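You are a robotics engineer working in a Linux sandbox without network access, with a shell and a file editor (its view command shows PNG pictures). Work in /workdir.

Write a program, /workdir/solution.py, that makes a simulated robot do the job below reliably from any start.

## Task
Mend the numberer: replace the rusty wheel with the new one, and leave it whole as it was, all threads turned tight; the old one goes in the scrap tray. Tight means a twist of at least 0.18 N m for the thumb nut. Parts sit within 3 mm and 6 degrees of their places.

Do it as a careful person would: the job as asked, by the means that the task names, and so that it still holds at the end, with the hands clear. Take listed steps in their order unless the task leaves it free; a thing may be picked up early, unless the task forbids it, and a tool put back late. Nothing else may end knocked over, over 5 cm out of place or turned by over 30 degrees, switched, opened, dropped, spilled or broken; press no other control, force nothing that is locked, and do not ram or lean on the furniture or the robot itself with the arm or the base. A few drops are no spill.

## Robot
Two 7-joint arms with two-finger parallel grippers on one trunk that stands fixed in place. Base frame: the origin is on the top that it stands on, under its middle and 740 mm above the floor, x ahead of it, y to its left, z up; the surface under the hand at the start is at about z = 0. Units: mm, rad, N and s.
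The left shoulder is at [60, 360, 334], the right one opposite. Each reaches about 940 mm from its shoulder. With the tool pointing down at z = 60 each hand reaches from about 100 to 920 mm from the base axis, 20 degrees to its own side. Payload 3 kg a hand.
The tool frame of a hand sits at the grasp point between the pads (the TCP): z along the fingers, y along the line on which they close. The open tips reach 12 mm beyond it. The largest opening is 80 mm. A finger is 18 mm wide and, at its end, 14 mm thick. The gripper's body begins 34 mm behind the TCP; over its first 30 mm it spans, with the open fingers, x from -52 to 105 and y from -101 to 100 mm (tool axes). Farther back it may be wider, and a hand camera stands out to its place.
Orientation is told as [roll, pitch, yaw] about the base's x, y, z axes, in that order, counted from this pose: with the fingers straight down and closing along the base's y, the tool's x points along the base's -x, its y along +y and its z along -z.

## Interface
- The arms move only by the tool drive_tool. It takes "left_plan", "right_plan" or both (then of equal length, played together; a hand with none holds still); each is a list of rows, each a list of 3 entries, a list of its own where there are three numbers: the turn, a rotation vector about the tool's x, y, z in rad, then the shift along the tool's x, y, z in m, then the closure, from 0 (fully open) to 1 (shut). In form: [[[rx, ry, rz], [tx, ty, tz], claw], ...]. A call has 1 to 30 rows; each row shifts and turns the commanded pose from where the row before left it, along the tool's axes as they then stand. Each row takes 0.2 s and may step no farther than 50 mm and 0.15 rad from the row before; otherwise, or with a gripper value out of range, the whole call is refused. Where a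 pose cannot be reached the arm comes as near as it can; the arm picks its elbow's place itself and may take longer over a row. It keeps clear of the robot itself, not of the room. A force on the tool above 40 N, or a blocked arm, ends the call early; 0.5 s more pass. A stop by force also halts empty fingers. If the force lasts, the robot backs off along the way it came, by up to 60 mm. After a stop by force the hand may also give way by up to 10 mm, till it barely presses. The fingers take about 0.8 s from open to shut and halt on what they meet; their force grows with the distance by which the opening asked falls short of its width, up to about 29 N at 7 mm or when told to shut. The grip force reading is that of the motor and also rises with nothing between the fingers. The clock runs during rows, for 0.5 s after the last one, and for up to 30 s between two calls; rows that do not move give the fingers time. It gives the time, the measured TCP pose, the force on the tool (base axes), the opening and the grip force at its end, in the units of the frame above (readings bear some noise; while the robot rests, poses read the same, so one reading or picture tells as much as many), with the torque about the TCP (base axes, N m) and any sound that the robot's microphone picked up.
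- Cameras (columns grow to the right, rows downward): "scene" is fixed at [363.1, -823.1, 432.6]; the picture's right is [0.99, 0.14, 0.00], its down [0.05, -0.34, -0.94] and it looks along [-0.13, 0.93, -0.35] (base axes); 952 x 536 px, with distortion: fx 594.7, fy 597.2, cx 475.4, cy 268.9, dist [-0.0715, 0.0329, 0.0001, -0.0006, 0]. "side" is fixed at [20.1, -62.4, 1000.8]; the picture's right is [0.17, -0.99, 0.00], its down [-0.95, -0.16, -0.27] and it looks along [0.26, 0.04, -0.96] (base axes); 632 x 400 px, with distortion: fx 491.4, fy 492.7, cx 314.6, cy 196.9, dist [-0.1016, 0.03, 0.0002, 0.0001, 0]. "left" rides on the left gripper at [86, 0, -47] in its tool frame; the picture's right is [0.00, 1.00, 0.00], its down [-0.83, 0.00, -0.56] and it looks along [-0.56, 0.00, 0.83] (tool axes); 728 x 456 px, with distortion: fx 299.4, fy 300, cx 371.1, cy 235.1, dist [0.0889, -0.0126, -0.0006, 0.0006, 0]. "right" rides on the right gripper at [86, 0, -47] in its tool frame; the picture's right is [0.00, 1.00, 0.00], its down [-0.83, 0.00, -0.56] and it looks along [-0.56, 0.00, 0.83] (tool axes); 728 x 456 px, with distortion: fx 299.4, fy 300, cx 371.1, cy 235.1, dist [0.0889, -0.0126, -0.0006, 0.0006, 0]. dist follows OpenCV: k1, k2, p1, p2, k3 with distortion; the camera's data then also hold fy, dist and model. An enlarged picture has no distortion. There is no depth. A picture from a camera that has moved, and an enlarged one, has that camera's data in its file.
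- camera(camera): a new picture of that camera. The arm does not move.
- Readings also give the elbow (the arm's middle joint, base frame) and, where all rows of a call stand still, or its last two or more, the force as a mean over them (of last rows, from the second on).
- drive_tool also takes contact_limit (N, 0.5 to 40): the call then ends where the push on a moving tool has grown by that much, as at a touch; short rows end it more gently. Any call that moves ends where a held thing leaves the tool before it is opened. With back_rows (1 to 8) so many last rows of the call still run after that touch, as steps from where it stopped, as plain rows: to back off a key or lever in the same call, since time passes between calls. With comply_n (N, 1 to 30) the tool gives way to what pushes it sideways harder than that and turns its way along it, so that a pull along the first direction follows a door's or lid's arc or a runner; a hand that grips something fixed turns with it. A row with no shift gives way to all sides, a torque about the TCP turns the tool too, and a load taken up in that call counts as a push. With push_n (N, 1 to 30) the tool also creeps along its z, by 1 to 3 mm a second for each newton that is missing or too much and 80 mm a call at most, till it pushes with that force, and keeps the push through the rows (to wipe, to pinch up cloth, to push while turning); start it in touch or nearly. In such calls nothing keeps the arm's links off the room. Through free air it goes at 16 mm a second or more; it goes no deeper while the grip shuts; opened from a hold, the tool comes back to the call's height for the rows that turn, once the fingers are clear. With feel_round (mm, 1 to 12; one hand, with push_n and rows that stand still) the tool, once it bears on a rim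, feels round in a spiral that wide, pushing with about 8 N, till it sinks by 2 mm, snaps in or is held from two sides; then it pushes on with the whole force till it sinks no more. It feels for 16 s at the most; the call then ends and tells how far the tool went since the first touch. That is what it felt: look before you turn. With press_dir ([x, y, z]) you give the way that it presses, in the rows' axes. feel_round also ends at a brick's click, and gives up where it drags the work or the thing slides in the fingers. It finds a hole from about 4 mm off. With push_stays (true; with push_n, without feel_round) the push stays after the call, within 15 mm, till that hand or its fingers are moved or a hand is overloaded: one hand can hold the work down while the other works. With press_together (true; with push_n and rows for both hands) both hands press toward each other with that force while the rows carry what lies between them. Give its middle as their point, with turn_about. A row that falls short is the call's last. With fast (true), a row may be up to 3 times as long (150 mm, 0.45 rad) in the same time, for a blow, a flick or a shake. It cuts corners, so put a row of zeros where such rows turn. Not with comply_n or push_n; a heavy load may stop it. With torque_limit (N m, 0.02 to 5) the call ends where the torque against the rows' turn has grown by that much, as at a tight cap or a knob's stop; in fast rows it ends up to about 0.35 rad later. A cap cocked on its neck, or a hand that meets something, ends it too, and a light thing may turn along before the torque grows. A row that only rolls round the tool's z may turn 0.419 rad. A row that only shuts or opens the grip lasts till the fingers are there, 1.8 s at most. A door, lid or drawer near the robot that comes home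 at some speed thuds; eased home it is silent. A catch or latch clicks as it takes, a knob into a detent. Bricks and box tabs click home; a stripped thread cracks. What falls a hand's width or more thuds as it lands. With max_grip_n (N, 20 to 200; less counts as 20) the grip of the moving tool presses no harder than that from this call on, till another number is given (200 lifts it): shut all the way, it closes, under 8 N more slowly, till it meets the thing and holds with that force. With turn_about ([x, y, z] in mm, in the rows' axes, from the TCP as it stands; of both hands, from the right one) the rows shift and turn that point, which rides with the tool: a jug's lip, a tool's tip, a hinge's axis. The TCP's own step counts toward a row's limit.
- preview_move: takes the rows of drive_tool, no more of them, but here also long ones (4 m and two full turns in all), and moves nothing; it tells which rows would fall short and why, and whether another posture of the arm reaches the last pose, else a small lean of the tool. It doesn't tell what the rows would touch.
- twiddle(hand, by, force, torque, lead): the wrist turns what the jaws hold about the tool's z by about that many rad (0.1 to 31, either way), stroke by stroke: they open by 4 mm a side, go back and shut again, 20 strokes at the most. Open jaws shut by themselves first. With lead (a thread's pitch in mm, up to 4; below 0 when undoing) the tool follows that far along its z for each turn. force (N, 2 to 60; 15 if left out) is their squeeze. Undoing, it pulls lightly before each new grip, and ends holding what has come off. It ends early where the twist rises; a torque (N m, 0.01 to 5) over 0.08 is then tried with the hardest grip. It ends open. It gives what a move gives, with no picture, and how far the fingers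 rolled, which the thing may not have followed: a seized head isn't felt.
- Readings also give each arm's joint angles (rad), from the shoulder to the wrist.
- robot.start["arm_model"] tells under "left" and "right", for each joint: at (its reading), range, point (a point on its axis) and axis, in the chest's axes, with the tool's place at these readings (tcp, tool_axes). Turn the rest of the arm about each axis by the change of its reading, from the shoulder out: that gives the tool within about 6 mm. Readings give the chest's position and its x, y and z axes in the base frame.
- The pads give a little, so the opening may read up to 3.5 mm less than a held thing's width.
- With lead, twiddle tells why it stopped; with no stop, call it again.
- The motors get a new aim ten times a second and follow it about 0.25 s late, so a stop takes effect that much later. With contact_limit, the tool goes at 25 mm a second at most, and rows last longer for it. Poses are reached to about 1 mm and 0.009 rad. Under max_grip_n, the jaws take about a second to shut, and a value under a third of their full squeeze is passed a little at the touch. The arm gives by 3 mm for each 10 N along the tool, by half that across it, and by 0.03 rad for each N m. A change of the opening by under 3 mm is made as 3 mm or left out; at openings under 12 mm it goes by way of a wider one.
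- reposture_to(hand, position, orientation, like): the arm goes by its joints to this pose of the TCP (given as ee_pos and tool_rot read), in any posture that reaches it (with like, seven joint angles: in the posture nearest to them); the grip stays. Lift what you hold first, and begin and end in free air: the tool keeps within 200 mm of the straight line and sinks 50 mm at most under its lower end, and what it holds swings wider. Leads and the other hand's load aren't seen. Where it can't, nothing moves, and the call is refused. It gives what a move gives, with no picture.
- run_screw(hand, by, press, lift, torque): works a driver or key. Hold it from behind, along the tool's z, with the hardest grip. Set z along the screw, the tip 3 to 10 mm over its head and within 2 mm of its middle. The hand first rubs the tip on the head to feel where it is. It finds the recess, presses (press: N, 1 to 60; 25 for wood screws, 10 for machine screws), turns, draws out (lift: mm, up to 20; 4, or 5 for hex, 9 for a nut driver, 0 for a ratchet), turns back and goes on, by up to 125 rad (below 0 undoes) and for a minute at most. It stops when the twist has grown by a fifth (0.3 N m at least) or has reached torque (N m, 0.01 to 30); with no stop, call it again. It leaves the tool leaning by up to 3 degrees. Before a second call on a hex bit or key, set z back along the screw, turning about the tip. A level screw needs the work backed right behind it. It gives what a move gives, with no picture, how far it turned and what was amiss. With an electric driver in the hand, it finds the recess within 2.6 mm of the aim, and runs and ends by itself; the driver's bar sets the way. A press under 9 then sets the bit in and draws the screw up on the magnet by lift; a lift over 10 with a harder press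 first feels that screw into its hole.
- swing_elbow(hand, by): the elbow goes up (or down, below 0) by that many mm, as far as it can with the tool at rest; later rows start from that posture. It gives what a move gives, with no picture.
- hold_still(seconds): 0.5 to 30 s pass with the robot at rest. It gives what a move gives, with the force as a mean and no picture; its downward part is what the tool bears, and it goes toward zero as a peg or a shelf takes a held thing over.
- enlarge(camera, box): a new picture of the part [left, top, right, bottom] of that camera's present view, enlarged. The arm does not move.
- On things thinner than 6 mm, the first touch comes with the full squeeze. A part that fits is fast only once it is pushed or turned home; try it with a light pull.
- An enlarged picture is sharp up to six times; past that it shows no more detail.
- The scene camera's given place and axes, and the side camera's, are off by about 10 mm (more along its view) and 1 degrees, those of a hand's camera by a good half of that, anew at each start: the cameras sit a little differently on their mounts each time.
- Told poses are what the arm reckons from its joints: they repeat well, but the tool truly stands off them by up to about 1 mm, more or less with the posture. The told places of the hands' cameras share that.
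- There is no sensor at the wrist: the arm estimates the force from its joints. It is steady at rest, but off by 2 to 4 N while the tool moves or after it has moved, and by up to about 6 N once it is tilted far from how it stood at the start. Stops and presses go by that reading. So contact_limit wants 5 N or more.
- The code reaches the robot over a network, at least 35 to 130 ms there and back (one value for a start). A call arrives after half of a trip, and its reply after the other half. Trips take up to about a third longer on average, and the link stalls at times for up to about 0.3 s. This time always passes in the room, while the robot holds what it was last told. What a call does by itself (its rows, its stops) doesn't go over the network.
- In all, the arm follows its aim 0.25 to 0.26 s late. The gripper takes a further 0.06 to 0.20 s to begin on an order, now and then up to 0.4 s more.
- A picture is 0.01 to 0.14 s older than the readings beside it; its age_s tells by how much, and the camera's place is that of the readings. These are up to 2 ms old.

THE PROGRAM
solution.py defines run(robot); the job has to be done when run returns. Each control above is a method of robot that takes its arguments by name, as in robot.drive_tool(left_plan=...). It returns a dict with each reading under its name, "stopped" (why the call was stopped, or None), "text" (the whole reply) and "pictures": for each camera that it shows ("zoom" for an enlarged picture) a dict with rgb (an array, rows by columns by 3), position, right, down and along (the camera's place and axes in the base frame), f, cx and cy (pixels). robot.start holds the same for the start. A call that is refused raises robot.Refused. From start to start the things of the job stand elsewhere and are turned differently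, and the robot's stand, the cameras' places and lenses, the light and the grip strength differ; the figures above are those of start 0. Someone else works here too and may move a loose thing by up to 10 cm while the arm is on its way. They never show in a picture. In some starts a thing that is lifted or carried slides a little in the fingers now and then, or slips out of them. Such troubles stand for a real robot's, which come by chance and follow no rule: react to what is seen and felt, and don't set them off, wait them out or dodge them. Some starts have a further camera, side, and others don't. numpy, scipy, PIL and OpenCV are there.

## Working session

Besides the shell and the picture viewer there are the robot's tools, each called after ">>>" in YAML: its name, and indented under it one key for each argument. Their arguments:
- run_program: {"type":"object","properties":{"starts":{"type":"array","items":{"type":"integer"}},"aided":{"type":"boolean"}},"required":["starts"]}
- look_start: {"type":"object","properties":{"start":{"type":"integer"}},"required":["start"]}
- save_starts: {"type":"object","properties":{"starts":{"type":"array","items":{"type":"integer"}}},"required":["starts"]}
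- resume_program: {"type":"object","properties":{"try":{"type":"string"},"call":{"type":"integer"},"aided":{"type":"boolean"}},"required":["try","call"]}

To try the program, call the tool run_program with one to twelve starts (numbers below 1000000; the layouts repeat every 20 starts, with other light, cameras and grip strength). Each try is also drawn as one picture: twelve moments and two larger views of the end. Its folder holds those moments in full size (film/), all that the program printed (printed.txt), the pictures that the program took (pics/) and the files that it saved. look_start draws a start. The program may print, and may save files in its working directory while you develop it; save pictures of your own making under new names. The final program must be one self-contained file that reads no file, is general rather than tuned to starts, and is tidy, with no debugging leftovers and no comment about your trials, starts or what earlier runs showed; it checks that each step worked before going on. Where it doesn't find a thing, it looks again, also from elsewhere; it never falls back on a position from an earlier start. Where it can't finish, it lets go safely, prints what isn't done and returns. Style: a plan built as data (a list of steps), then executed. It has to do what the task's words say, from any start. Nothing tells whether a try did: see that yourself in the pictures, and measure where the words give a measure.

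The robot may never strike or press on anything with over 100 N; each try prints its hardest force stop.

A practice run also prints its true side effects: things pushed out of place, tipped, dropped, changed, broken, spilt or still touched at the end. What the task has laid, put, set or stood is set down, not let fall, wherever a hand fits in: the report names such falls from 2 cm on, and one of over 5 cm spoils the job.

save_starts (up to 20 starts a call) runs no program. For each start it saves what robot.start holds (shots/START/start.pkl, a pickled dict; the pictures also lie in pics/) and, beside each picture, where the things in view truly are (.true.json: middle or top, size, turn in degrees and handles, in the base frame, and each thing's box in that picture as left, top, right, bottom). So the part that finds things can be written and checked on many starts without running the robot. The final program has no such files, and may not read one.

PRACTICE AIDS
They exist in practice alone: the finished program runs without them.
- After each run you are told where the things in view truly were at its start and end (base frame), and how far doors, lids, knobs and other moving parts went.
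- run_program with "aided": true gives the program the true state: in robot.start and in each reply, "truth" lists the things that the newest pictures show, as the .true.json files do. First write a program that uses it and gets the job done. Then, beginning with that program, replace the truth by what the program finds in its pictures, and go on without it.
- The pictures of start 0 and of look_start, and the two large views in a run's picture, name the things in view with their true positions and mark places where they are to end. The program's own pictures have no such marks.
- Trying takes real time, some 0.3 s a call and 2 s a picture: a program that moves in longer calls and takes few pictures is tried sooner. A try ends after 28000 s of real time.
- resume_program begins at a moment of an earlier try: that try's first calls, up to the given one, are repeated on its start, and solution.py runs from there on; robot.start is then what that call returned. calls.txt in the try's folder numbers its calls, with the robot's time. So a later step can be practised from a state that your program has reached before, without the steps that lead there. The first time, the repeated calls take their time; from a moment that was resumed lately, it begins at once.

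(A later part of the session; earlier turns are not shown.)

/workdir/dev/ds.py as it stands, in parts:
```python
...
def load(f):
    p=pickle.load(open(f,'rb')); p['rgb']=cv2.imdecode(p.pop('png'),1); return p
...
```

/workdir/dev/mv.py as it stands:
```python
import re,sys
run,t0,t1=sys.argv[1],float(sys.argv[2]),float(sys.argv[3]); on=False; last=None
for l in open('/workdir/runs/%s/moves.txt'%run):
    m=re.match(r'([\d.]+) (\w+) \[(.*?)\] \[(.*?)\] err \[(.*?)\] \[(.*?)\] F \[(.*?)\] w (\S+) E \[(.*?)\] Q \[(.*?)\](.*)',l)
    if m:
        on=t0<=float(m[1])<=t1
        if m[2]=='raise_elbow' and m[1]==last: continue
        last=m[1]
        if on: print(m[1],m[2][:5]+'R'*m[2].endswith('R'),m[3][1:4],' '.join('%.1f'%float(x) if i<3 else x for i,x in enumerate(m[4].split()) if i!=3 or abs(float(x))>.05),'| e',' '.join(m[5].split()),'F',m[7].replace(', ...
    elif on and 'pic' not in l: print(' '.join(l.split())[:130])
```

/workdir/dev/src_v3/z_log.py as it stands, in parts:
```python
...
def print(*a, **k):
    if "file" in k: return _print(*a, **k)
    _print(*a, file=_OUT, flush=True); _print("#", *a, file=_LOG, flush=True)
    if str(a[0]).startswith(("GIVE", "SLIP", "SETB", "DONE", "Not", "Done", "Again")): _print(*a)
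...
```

```bash
cd /workdir/dev; python mv.py 032_start48 625 700 200 | cut -c1-280 | sed 's/ E [-0-9 ]* Q[-0-9. ]*//'; echo; python mv.py 032_start46 560 640 200 | sed -n 1,5p | cut -c1-100; sed -n 300,318p ../runs/032_start46/moves.txt | cut -c1-140
```

```text
625.8 repos  363.6 -245.6 150.0 0.11 -0.31 | e -0.19 -0.09 0.4 F -0.1 -1.1 -0.8 w 44.3[('head pan, tilt', [0.082, 1.124])]
627.2 repos  379.7 -279.2 150.0 0. 0.06 | e 0.11 -0.2 -0.2 F 1.7 -1.5 0.1 w 44.3[('head pan, tilt', [0.082, 1.124])]
628.8 drive  379.7 -279.2 47.8 0. 0.06 | e -0.09 0.3 -0.18 F 0.4 -2.0 -0.5 w 44.3[('head pan, tilt', [0.082, 1.124])]
# fit [ 358.56 -280.44 -0.2 0. 0. -6.22] 0.86 from [ 358.73 -280.49 -0.32 -6.22]
630.2 drive  379.6 -279.1 32.8 0. 0.07 | e -0.65 0.39 -0.36 F 0.9 -1.8 -0.4 w 44.3[('head pan, tilt', [0.082, 1.124])]
633.0 drive con 379.5 -279.1 12.8 0. 0.07 | e -0.43 -0.13 0.24 F 0.7 -1.0 -0.1 w 44.3[('head pan, tilt', [0.082, 1.124])]
634.2 drive  379.5 -279.1 12.8 0. 0.07 | e -0.53 -0.13 0.24 F 0.9 -1.0 0.1 w 29.8[('head pan, tilt', [0.082, 1.124])]
635.6 drive  379.5 -279.1 52.8 0. 0.07 | e 0.07 0.37 -0.36 F 0.9 -1.2 -3.1 w 29.8[('head pan, tilt', [0.082, 1.124])] [([379.0, -279.0, 44.0], -86.0, 0)]
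637.0 drive  379.3 -278.5 133.6 0. 0.07 | e 0. 0. 0. F 0.9 -0.8 -1.0 w 0.0stopped in row 4 (left hand): the held thing left the tool; the commanded pose is now the measured one [('head pan, tilt', [0.082, 1.124])]
# Again, as the bridge has left the fingers.
# STEP back_off 637.0
638.4 drive  379.3 -278.5 133.6 0. 0.07 | e 0.2 -0.2 0.2 F 0.8 -1.5 -0.9 w 43.6[('head pan, tilt', [0.082, 1.124])]
640.0 drive  379.3 -278.5 180.0 0. 0.07 | e 0.2 0.1 0. F 0.9 -0.5 -1.2 w 43.6[('head pan, tilt', [0.082, 1.124])]
# STEP fit ('bridge', 'lost', '') 640.0
# STEP locate ('bridge', 'lost', '') 640.0
641.3 repos  348.0 -210.6 180.0 0.17 -0.15 | e 0.23 0.03 0. F 0.8 -1.5 0.3 w 43.6[('head pan, tilt', [0.082, 1.124])]
642.5 repos  316.6 -142.8 180.0 0.33 -0.38 | e -0.44 0.36 -0.1 F 0.7 -1.6 -0.6 w 43.6[('head pan, tilt', [0.082, 1.124])]
643.6 repos  285.3 -74.9 180.0 0.5 -0.6 | e 0.19 0.39 -0.2 F 0.6 -1.2 0.1 w 43.6[('head pan, tilt', [0.082, 1.124])]
644.5 drive  285.3 -74.9 165.0 0.5 -0.6 | e 0.39 -0.41 0. F 1.8 -0.4 0.1 w 43.6[('head pan, tilt', [0.082, 1.124])]
# fit [283.5 -79.21 88.63 -0.01 0.06 -0.02] 0.23 from [285.31 -74.89 91. -0. ]
# fit [283.05 -73.34 105.01 -0.11 -0.02 0.01] 0.27 from [285.31 -74.89 103. -0. ]
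646.7 drive  285.3 -74.9 165.0 0.5 -0.6 | e 0.29 -0.31 0.1 F 1.8 -0.5 0.0 w 79.6[('head pan, tilt', [0.082, 1.124])]
648.9 drive  285.3 -74.9 400.0 0.5 -0.6 | e -0.31 -0.11 0.4 F 1.3 -1.6 -0.1 w 79.6[('head pan, tilt', [0.082, 1.124])]
650.1 repos  267.7 -37.5 400.0 0.5 -0.3 | e 0.34 0.05 -0.1 F 0.9 -1.3 0.2 w 79.6[('head pan, tilt', [0.082, 1.124])]
651.3 repos  250.0 0.0 400.0 0.5 0. | e 0.4 -0.2 0.3 F 0.2 -1.8 -0.1 w 79.6[('head pan, tilt', [0.082, 1.124])]
# find_tray [247.65 259.5 0. -0. 0. 1.52]
# fit [ 354.43 -292.82 -0.32 0. 0. -6.17] 0.81 from [ 321. -279. 0. 0.]
654.5 drive  250.0 0.0 400.0 0.5 0. | e 0.4 -0.3 0.2 F 0.2 -1.7 -0.1 w 43.6[('head pan, tilt', [0.082, 1.124])]
655.6 repos  281.3 -72.6 400.0 0.38 0.03 | e -0.62 -0.51 0. F 0.7 -1.1 -1.1 w 43.6[('head pan, tilt', [0.082, 1.124])]
656.9 repos  312.6 -145.2 400.0 0.25 0.06 | e 0.36 -0.31 -0.6 F 0.7 -0.5 -0.4 w 43.6[('head pan, tilt', [0.082, 1.124])]
658.1 repos  344.0 -217.8 400.0 0.13 0.09 | e -0.07 -0.42 -0.2 F 0.7 -0.8 -0.4 w 43.6[('head pan, tilt', [0.082, 1.124])]
659.7 repos  375.3 -290.4 400.0 0. 0.12 | e 0.01 0.28 -0.3 F 0.3 -0.8 -0.3 w 43.6[('head pan, tilt', [0.082, 1.124])]
662.7 drive  375.3 -290.4 47.8 0. 0.12 | e 0.41 -0.22 0.02 F -0.1 -1.2 0.7 w 43.6[('head pan, tilt', [0.082, 1.124])]
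# fit [ 354.3 -292.97 -0.09 0. 0. -6.16] 0.87 from [ 354.43 -292.82 -0.32 -6.17]
663.9 drive  375.2 -290.5 32.8 0. 0.12 | e -0.46 0.27 -0.48 F 0.8 -1.5 0.9 w 43.6[('head pan, tilt', [0.082, 1.124])]
666.5 drive con 375.1 -290.4 12.8 0. 0.12 | e -0.35 0.05 0.12 F -0.1 0.0 2.5 w 43.4[('head pan, tilt', [0.082, 1.124])]
667.5 drive  374.8 -290.3 13.0 0. 0.12 | e 0. 0. 0. F 1.4 -1.6 0.4 w 40.2stopped in row 1 (left hand): the force on the tool passed its limit at 40 N (the readings are from after the stop); the commanded pose is now the mea [('he
# Again, as the fingers did not close on the bridge.
# STEP back_off 667.5
668.7 drive  374.8 -290.3 13.0 0. 0.12 | e 0. 0. -0.2 F 1.3 -1.5 0.6 w 52.2[('head pan, tilt', [0.082, 1.124])]
672.7 drive  374.8 -290.3 180.0 0. 0.12 | e -0.2 1. -0.5 F 0.5 -0.9 -1.7 w 52.2[('head pan, tilt', [0.082, 1.124])]
674.3 drive  374.8 -290.3 330.0 0. 0.12 | e -0.1 0.6 -0.8 F 0.7 -0.8 -1.5 w 52.2[('head pan, tilt', [0.082, 1.124])]
675.7 repos  368.6 -217.7 330.0 0.07 -0.11 | e -0.6 0.33 0.2 F 0.8 -1.5 -0.7 w 52.2[('head pan, tilt', [0.082, 1.124])]
676.9 repos  362.4 -145.2 330.0 0.15 -0.34 | e -0.2 -0.25 -0.1 F 0.6 -2.5 0.6 w 52.2[('head pan, tilt', [0.082, 1.124])]
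678.1 repos  356.2 -72.6 330.0 0.22 -0.57 | e 0.5 -0.13 0.2 F 0.4 -1.2 -0.8 w 52.2[('head pan, tilt', [0.082, 1.124])]
679.3 repos  350.0 0.0 330.0 0.3 -0.8 | e 0.2 0.6 0.1 F 0.6 -0.7 -0.5 w 52.2[('head pan, tilt', [0.082, 1.124])]
# STEP fit ('bridge', 'loose', '') 679.3
# STEP locate ('bridge', 'loose', '') 679.3
680.5 drive  350.0 0.0 330.0 0.3 -0.8 | e 0.1 0.3 0.1 F 0.6 -0.7 -0.5 w 44.2[('head pan, tilt', [0.082, 1.124])]
681.7 repos  356.3 -72.6 330.0 0.23 -0.57 | e 0.01 -0.49 -0.4 F 0.5 -1.4 0.4 w 44.2[('head pan, tilt', [0.082, 1.124])]
683.0 repos  362.6 -145.2 330.0 0.15 -0.34 | e -0.38 -0.38 0.1 F 0.8 0.3 -0.4 w 44.2[('head pan, tilt', [0.082, 1.124])]
684.2 repos  368.9 -217.8 330.0 0.08 -0.11 | e -0.57 -0.06 0.4 F -0.3 -2.5 0.9 w 44.2[('head pan, tilt', [0.082, 1.124])]
685.5 repos  375.1 -290.4 330.0 0. 0.12 | e -0.15 0.15 0.1 F 0.9 -0.8 -1.3 w 44.2[('head pan, tilt', [0.082, 1.124])]
688.1 drive  375.1 -290.4 47.8 0. 0.12 | e 0.25 -0.65 1.22 F 1.2 -0.8 0.4 w 44.2[('head pan, tilt', [0.082, 1.124])]
# fit [ 354.41 -292.33 -0.16 0. 0. -6.16] 0.87 from [ 354.3 -292.97 -0.32 -6.16]
689.4 drive  375.3 -289.8 32.8 0. 0.12 | e -0.08 0.14 0.83 F 0.5 -1.0 -0.3 w 44.2[('head pan, tilt', [0.082, 1.124])]
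692.0 drive con 375.3 -289.8 12.8 0. 0.12 | e 0.13 0.43 0.13 F 0.7 -0.9 0.5 w 44.2[('head pan, tilt', [0.082, 1.124])]
693.4 drive  375.3 -289.8 12.8 0. 0.12 | e 0.03 0.33 0.23 F 0.4 -1.5 -0.1 w 29.8[('head pan, tilt', [0.082, 1.124])]
694.8 drive  375.3 -289.8 52.8 0. 0.12 | e -0.37 0.43 0.53 F 0.2 0.0 -2.1 w 29.8[('head pan, tilt', [0.082, 1.124])] [([375.0, -289.0, 45.0], -83.0, 0)]
696.3 drive  375.3 -289.8 148.4 0. 0.12 | e -0.47 0.33 -0.56 F 2.0 -1.5 -2.7 w 29.8[('head pan, tilt', [0.082, 1.124])] [([375.0, -289.0, 140.0], -83.0, 0)]
697.7 repos  352.3 -218.2 148.4 0. 0.08 | e -0.4 -0.11 0.44 F 1.3 -2.1 -2.0 w 29.8[('head pan, tilt', [0.082, 1.124])] [([352.0, -218.0, 140.0], -85.0, 0)]
699.0 repos  329.3 -146.6 148.4 0. 0.04 | e 0.26 0.25 0.14 F 0.2 -2.0 -1.7 w 29.8[('head pan, tilt', [0.082, 1.124])] [([329.0, -146.0, 140.0], -88.0, 0)]

560.0 repos  388.7 -263.5 151.4 0.66 -2.67 | e -0.19 0.39 0.09 F -0.7 1.4 -3.5 w 44.5 E 157 101 507 
561.1 repos  370.2 -201.3 151.4 0.66 -2.51 | e 0.87 0.13 0.39 F -1.0 -0.4 -2.3 w 44.5 E 150 127 545 
562.2 repos  351.8 -139.2 151.4 0.66 -2.36 | e 0.02 0.08 -0.21 F -2.4 -0.2 -2.7 w 44.5 E 143 155 574
563.3 repos  333.3 -77.0 151.4 0.66 -2.2 | e -0.22 0.43 0.09 F 0.8 -0.2 -1.5 w 44.5 E 135 185 600 Q 
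# in_hand True [-0.86 -0.2 -0.39 -0.52 0.28 0.18]
497.7 drive [] [406.26 298.7  151.2    0.     0.66  -2.82] err [-0.26 -0.1   0.1 ] [-0. -0.  2.] F [-1.4, 4.3, -3.3] w 44.5 E [ 71. 359. 660
499.1 reposture [] [391.64 223.52 151.2    0.     0.66  -2.7 ] err [-0.34 -0.02  0.1 ] [-2.  2. -4.] F [0.6, 2.5, -1.2] w 44.5 E [ 73. 352. 
500.4 reposture [] [377.03 148.34 151.2    0.     0.66  -2.57] err [-0.23 -0.54 -0.1 ] [3. 2. 0.] F [-0.6, 1.4, -2.2] w 44.5 E [ 94. 326. 65
501.6 reposture [] [362.41  73.15 151.2    0.     0.66  -2.45] err [-0.21 -0.55 -0.1 ] [-0.  1. -5.] F [-2.1, 3.1, -1.4] w 44.5 E [116. 285.
502.8 reposture [] [347.8   -2.03 151.2    0.     0.66  -2.32] err [-0.    0.03 -0.5 ] [ 3. -2. -2.] F [-0.5, 0.7, -1.8] w 44.5 E [127. 235.
504.1 reposture [] [333.19 -77.21 151.2    0.     0.66  -2.2 ] err [-0.39  0.01 -0.1 ] [-5.  1. -7.] F [-0.6, -1.4, -0.7] w 44.5 E [135. 184
#    pic 32 in_hand
#    in_hand True [-1.04  0.29  0.09 -0.67  0.36  0.24] 
# STEP slip_on ('wheel 4', 'held', '') 504.1
505.0 reposture [] [332.62 -77.51 150.54   0.     0.65  -2.2 ] err [-0.22 -0.49 -0.04] [-5.  6. -7.] F [0.2, -1.2, -1.7] w 44.5 E [135. 185.
506.0 drive [] [332.62 -77.51 131.54   0.     0.65  -2.2 ] err [-0.22 -0.09 -0.34] [ 3. -3. -2.] F [-1.5, 0.5, -1.3] w 44.5 E [139. 177. 593
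512.2 drive ['contact_limit'] [332.62 -77.51  82.14   0.     0.65  -2.2 ] err [ 0.18  0.31 -0.04] [ 2. -0. -2.] F [0.0, 1.1, -0.3] w 44.5 E 
#     slip_on True
513.3 drive [] [332.62 -77.51  82.14   0.     0.65  -2.2 ] err [ 0.18  0.31 -0.14] [ 2. -0. -2.] F [0.5, 1.2, -0.8] w 58.2 E [151. 154. 571.
514.5 drive [] [332.62 -77.51 117.14   0.     0.65  -2.2 ] err [ 0.08  0.21 -0.24] [ 2. -0. -2.] F [-1.9, 0.8, -1.8] w 58.2 E [144. 171. 587
515.5 drive [] [332.62 -77.51 150.     0.     0.65  -2.2 ] err [ 0.18  0.31 -0.2 ] [ 2. -0. -2.] F [1.0, 2.4, -1.0] w 58.2 E [137. 186. 600.
#    pic 33 sight
#    fit [334.54 -74.83  65.8    0.     0.    -3.08] 0.84  from [334.95 -74.79  66.    -3.14]
# Again, as the wheel 4 does not sit in its place.
```

```bash
cd /workdir/dev; sed -n 470,484p ../runs/032_start48/moves.txt | grep pic; python - <<'E'
import pickle,cv2,numpy as np,glob
for f in sorted(glob.glob('/workdir/runs/032_start48/p*.pkl')):
    d=pickle.load(open(f,'rb'))
    if 660<d['clock']<690:
        print(f,d['clock'],d['tag'],[(t['name'],t.get('centre'),t.get('yaw'),t.get('tilt')) for t in d['truth']])
        cv2.imwrite('/tmp/v_%d.png'%d['clock'],cv2.imdecode(d['png'],1)[...,::-1])
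E
grep -n "" ../runs/032_start48/calls.txt | awk '$0 ~ /66[5-8]\./' | cut -c1-400
```

```text
#    pic 48 locate
#    pic 49 search
# STEP pick ('bridge', 'loose', '') 651.3
#    pic 50 sight
/workdir/runs/032_start48/p050.pkl 662.7 sight [('wheel', [285.0, -75.0, 36.0], -90.0, 0), ('wheel', [285.0, -75.0, 48.0], -90.0, 0), ('wheel', [285.0, -75.0, 60.0], -90.0, 0), ('wheel', [285.0, -75.0, 72.0], -90.0, 0), ('wheel', [285.0, -76.0, 84.0], -90.0, 0), ('brass bridge', [375.0, -290.0, 5.0], -83.0, 0), ('thumb nut', [410.0, -175.0, 9.0], -95.0, 0), ('rusty wheel', [259.0, 257.0, 10.0], 22.0, 0), ('scrap tray', None, -93.0, None), ('numberer leaflet', [569.0, -19.0, 133.0], -88.0, 0)]
/workdir/runs/032_start48/p051.pkl 688.1 sight [('wheel', [285.0, -75.0, 36.0], -90.0, 0), ('wheel', [285.0, -75.0, 48.0], -90.0, 0), ('wheel', [285.0, -75.0, 60.0], -90.0, 0), ('wheel', [285.0, -75.0, 72.0], -90.0, 0), ('wheel', [285.0, -76.0, 84.0], -90.0, 0), ('brass bridge', [375.0, -290.0, 5.0], -83.0, 0), ('thumb nut', [410.0, -175.0, 9.0], -95.0, 0), ('rusty wheel', [259.0, 257.0, 10.0], 22.0, 0), ('scrap tray', None, -93.0, None), ('numberer leaflet', [569.0, -19.0, 133.0], -88.0, 0)]
372:372 666.5 s drive_tool
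373:373 667.5 s drive_tool
374:374 668.7 s drive_tool
```

View /tmp/v_662.png

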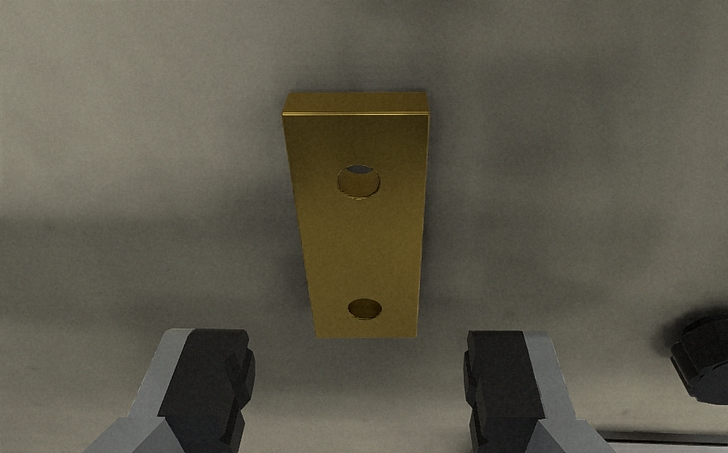

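```bash
cd /workdir/runs; grep -A3 "feel_round" */moves.txt | sed 's/ E \[[^]]*\] Q \[[^]]*\]//' | cut -c1-330 | tail -40; grep -h "fell short" */moves.txt | wc -l
```

```text
--
026_start13/moves.txt:520.4 drive ['push_n', 'feel_round', 'press_dir'] [383.6  -77.8   94.5   -0.     0.66  -2.2 ] err [0. 0. 0.] [0. 0. 0.] F [-0.3, 1.1, 2.1] w 44.2 stopped in row 2 (left hand): it sank and bears again, or is held from two sides; the commanded pose is now the measured one [('the left tool went since the first
026_start13/moves.txt-#     slip_on True
026_start13/moves.txt-521.6 drive [] [383.6  -77.8   94.5   -0.     0.66  -2.2 ] err [ 0.   0.  -0.1] [0. 0. 0.] F [-0.2, 0.8, 1.6] w 58.4   
026_start13/moves.txt-522.8 drive [] [383.6  -77.8  129.5   -0.     0.66  -2.2 ] err [-0.7  0.  -0.6] [0. 0. 0.] F [-0.1, 1.4, 0.4] w 58.4   
--
026_start13/moves.txt:561.1 drive ['push_n', 'feel_round', 'press_dir'] [405.3  -76.   103.8    0.01   0.     0.  ] err [0. 0. 0.] [0. 0. 0.] F [1.5, 0.5, -0.6] w 29.7 stopped in row 2 (left hand): it sank and bears again, or is held from two sides; the commanded pose is now the measured one [('the left tool went since the first
026_start13/moves.txt-#     slip_on True
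026_start13/moves.txt-562.3 drive [] [405.3  -76.   103.8    0.01   0.     0.  ] err [0. 0. 0.] [0. 0. 0.] F [1.7, -0.8, -1.0] w 43.6   
026_start13/moves.txt-563.5 drive [] [405.3  -76.   138.8    0.01   0.     0.  ] err [-0.4  0.4  0.2] [0. 0. 0.] F [0.6, -0.2, 0.1] w 43.6   
--
026_start8/moves.txt:547.5 drive ['push_n', 'feel_round', 'press_dir'] [304.7  -74.4  104.4   -0.01   0.    -0.  ] err [0. 0. 0.] [0. 0. 0.] F [1.1, -1.0, -3.0] w 29.7 stopped in row 2 (left hand): it sank and bears again, or is held from two sides; the commanded pose is now the measured one [('the left tool went since the first
026_start8/moves.txt-#     slip_on True
026_start8/moves.txt-548.6 drive [] [304.7  -74.4  104.4   -0.01   0.    -0.  ] err [ 0.   0.  -0.1] [0. 0. 0.] F [-0.1, 0.0, -1.1] w 43.6   
026_start8/moves.txt-549.8 drive [] [304.7  -74.4  139.4   -0.01   0.    -0.  ] err [-0.1  0.   0.1] [0. 0. 0.] F [0.9, 0.1, -1.3] w 43.6   
--
028_start14/moves.txt:458.4 drive ['push_n', 'feel_round', 'press_dir'] [383.2  -27.    70.2   -0.     0.66  -2.21] err [0. 0. 0.] [0. 0. 0.] F [-0.5, -2.1, -0.1] w 44.2 stopped in row 2 (left hand): it sank and bears again, or is held from two sides; the commanded pose is now the measured one [('the left tool went since the fir
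028_start14/moves.txt-#     slip_on True
028_start14/moves.txt-459.7 drive [] [383.2  -27.    70.2   -0.     0.66  -2.21] err [ 0.   0.  -0.1] [0. 0. 0.] F [-1.5, -1.9, -0.2] w 58.2  [('head pan, tilt', [-0.068, 1.098])] 
028_start14/moves.txt-460.9 drive [] [383.2  -27.   105.2   -0.     0.66  -2.21] err [-0.2  0.7 -0.3] [0. 0. 0.] F [-1.3, -0.6, -1.9] w 58.2  [('head pan, tilt', [-0.068, 1.098])] 
--
028_start18/moves.txt:584.8 drive ['push_n', 'feel_round', 'press_dir'] [405.88 -74.99 107.9   -0.    -0.     0.  ] err [-0.68 -0.41 -0.6 ] [ 3.  6. -1.] F [8.0, 6.4, 3.6] w 29.4  [('the left tool went since the first touch', [-1.0, 0.0, -0.8])] [([405.0, -76.0, 96.0], -90.0, 0)]
028_start18/moves.txt-586.0 drive ['contact_limit'] [405.2 -75.4 107.3   0.    0.    0. ] err [0.1 0.2 0. ] [-2.  0.  0.] F [2.3, 0.2, 0.7] w 29.4 stopped in row 3 (left hand): the force on the tool changed by as much as was asked; the commanded pose now lies on the row's line, as far along as th  [([405.0, -76.0, 96.0], -90.0, 
028_start18/moves.txt:591.8 drive ['push_n', 'feel_round', 'press_dir'] [405.4  -74.1  107.2   -0.01   0.    -0.  ] err [0. 0. 0.] [0. 0. 0.] F [2.5, -2.5, -3.7] w 29.4 stopped in row 2 (left hand): it sank and bears again, or is held from two sides; the commanded pose is now the measured one [('the left tool went since the firs
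028_start18/moves.txt-593.0 drive ['contact_limit'] [405.4  -74.1  107.1   -0.01   0.    -0.  ] err [ 0.  -0.1 -0. ] [ 2. -1.  0.] F [1.1, -0.9, -0.7] w 29.4 stopped in row 3 (left hand): the force on the tool changed by as much as was asked; the commanded pose now lies on the row's line, as far along as th  [([405.0, -74.0, 96.
028_start18/moves.txt:597.3 drive ['push_n', 'feel_round', 'press_dir'] [406.7 -75.6 107.2  -0.    0.    0. ] err [0. 0. 0.] [0. 0. 0.] F [0.8, 0.1, 0.7] w 29.4 stopped in row 2 (left hand): it sank and bears again, or is held from two sides; the commanded pose is now the measured one [('the left tool went since the first touch'
028_start18/moves.txt-598.7 drive ['contact_limit'] [406.7 -75.6 107.2  -0.    0.    0. ] err [-0.1  0.   0. ] [0. 0. 0.] F [1.5, 0.0, 0.5] w 29.4 stopped in row 3 (left hand): the force on the tool changed by as much as was asked; the commanded pose now lies on the row's line, as far along as th  [([407.0, -76.0, 96.0], -90.0, 
028_start18/moves.txt:603.3 drive ['push_n', 'feel_round', 'press_dir'] [405.3  -74.6  107.2   -0.01  -0.     0.02] err [0. 0. 0.] [0. 0. 0.] F [2.5, -1.7, -2.8] w 29.4 stopped in row 2 (left hand): it sank and bears again, or is held from two sides; the commanded pose is now the measured one [('the left tool went since the firs
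028_start18/moves.txt-604.6 drive ['contact_limit'] [405.3  -74.6  107.1   -0.01  -0.     0.02] err [ 0.1 -0.2 -0. ] [ 0. -2.  0.] F [1.2, -0.8, -0.4] w 29.4 stopped in row 3 (left hand): the force on the tool changed by as much as was asked; the commanded pose now lies on the row's line, as far along as th  [([406.0, -75.0, 96.
028_start18/moves.txt:609.5 drive ['push_n', 'feel_round', 'press_dir'] [405.2  -74.1  107.    -0.01  -0.01  -0.  ] err [0. 0. 0.] [0. 0. 0.] F [2.0, -0.9, -3.4] w 29.4 stopped in row 2 (left hand): it sank and bears again, or is held from two sides; the commanded pose is now the measured one [('the left tool went since the firs
028_start18/moves.txt-610.7 drive ['contact_limit'] [405.2  -74.1  106.8   -0.01  -0.01  -0.  ] err [ 0.1 -0.1 -0. ] [0. 2. 0.] F [0.8, 0.4, -0.9] w 29.4 stopped in row 3 (left hand): the force on the tool changed by as much as was asked; the commanded pose now lies on the row's line, as far along as th  [([405.0, -74.0, 96.0], 
028_start18/moves.txt:614.8 drive ['push_n', 'feel_round', 'press_dir'] [406.5  -74.5  106.9   -0.    -0.    -0.01] err [0. 0. 0.] [0. 0. 0.] F [1.1, -0.9, -1.1] w 29.4 stopped in row 2 (left hand): it sank and bears again, or is held from two sides; the commanded pose is now the measured one [('the left tool went since the firs
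028_start18/moves.txt-#     slip_on False
028_start18/moves.txt-616.6 drive [] [406.5  -74.5  148.34  -0.    -0.    -0.01] err [-0.3   0.4  -0.04] [ 0. -2.  0.] F [1.4, 1.0, -2.2] w 29.4   [([406.0, -74.0, 137.0], -91.0, 0)]
028_start18/moves.txt-# STEP park ('bridge', 'held', '') 616.6
--
031_start12/moves.txt:732.8 drive ['push_n', 'press_dir', 'feel_round'] [282.9  -26.9   82.2    0.01   0.64  -2.2 ] err [0. 0. 0.] [0. 0. 0.] F [-1.6, 0.6, -0.3] w 44.2 stopped in row 2 (left hand): it sank and bears again, or is held from two sides; the commanded pose is now the measured one [('the left tool went since the firs
031_start12/moves.txt-#     slip_on True
031_start12/moves.txt-734.4 drive [] [282.9  -26.9   82.2    0.01   0.64  -2.2 ] err [0. 0. 0.] [-1.  0.  0.] F [-1.5, 1.1, -0.5] w 58.4   
031_start12/moves.txt-735.5 drive [] [282.9  -26.9  117.2    0.01   0.64  -2.2 ] err [ 0.1  0.6 -0.5] [-1. -2.  0.] F [-0.8, 1.0, -2.4] w 58.4   
11
```

```bash
cd /workdir/dev; grep -n "Again" ../runs/032_start42/moves.txt; python mv.py 032_start42 0 2000 60 | sed 's/ | e.* w / w /; s/ Q[-0-9. ]*//' | grep -B14 -m3 "found no way" | cut -c1-140
```

```text
254:# Again, as the new wheel is not where it was.
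280:# Again, as it found no way there; nothing moved.
297:# Again, as it found no way there; nothing moved.
313:# Again, as it found no way there; nothing moved.
324:# Again, as there is no clear way for the hand.
332:# Again, as there is no clear way for the hand.
340:# Again, as there is no clear way for the hand.
348:# Again, as there is no clear way for the hand.
432.6 repos  384.2 -195.3 400.0 0.52 -2.26 w 80.1 E 142 169 586
433.8 repos  372.8 -130.2 400.0 0.44 -1.98 w 80.1 E 132 218 619
434.9 repos  361.4 -65.1 400.0 0.37 -1.7 w 80.1 E 112 271 644
436.1 repos  350.0 0.0 400.0 0.3 -1.41 w 80.1 E 84 328 658
437.3 repos  347.5 -50.0 400.0 0.36 -1.06 w 80.1 E 116 279 645
438.6 repos  345.0 -100.0 400.0 0.43 -0.71 w 80.1 E 145 237 624
439.8 repos  342.5 -150.0 400.0 0.49 -0.35 w 80.1 E 166 208 603
441.0 repos  340.0 -200.0 400.0 0.55 0. w 80.1 E 178 192 588
# find_tray None
# fit [ 326.67 -321.9 0.04 -0. 0. 0.04] 0.94 from [ 327. -324. 0. 0.]
443.6 drive  340.0 -200.0 400.0 0.55 0. w 58.1 E 178 192 588
444.8 repos  337.3 -224.4 400.0 0.44 -0.31 w 58.1 E 185 158 558
445.9 repos  334.7 -248.8 400.0 0.33 -0.61 w 58.1 E 182 131 532
445.9 repos  334.7 -248.8 400.0 0.33 -0.61 w 58.1 E 182 131 532
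# Again, as it found no way there; nothing moved.
--
447.1 drive  334.7 -248.8 400.0 0.33 -0.61 w 70.0 E 182 131 532
448.6 repos  338.5 -186.6 400.0 0.32 -0.66 w 70.0 E 160 191 595
449.8 repos  342.3 -124.4 400.0 0.31 -0.71 w 70.0 E 139 239 627
450.9 repos  346.2 -62.2 400.0 0.31 -0.75 w 70.0 E 115 283 647
452.0 repos  350.0 0.0 400.0 0.3 -0.8 w 70.0 E 91 323 657
453.1 drive  350.0 0.0 330.0 0.3 -0.8 w 70.0 E 98 313 655
# STEP fit ('new wheel', 'loose', 'unread') 453.1
# STEP locate ('new wheel', 'loose', 'unread') 453.1
454.4 drive  350.0 0.0 330.0 0.3 -0.8 w 58.1 E 98 313 655
455.4 repos  345.3 -64.4 330.0 0.24 -0.95 w 58.1 E 114 282 646
456.4 repos  340.7 -128.8 330.0 0.18 -1.09 w 58.1 E 129 248 633
457.4 repos  336.0 -193.1 330.0 0.12 -1.24 w 58.1 E 135 208 614
458.6 repos  331.3 -257.5 330.0 0.06 -1.38 w 58.1 E 147 170 585
458.6 repos  331.3 -257.5 330.0 0.06 -1.38 w 58.1 E 147 170 585
# Again, as it found no way there; nothing moved.
# STEP back_off 458.6
459.8 drive  331.3 -257.5 330.0 0.06 -1.38 w 70.0 E 147 170 585
460.9 repos  336.0 -193.1 330.0 0.12 -1.24 w 70.0 E 136 210 614
462.0 repos  340.7 -128.8 330.0 0.18 -1.09 w 70.0 E 124 248 634
463.0 repos  345.3 -64.4 330.0 0.24 -0.95 w 70.0 E 112 283 647
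464.0 repos  350.0 0.0 330.0 0.3 -0.8 w 70.0 E 98 316 655
# STEP fit ('new wheel', 'loose', 'unread') 464.0
# STEP locate ('new wheel', 'loose', 'unread') 464.0
465.4 drive  350.0 0.0 330.0 0.3 -0.8 w 58.1 E 99 315 655
466.4 repos  345.3 -64.4 330.0 0.24 -1.07 w 58.1 E 112 281 647
467.5 repos  340.7 -128.8 330.0 0.18 -1.34 w 58.1 E 124 247 634
468.7 repos  336.0 -193.1 330.0 0.12 -1.62 w 58.1 E 131 209 615
469.8 repos  331.3 -257.5 330.0 0.06 -1.89 w 58.1 E 140 170 587
469.8 repos  331.3 -257.5 330.0 0.06 -1.89 w 58.1 E 140 170 587
# Again, as it found no way there; nothing moved.
```

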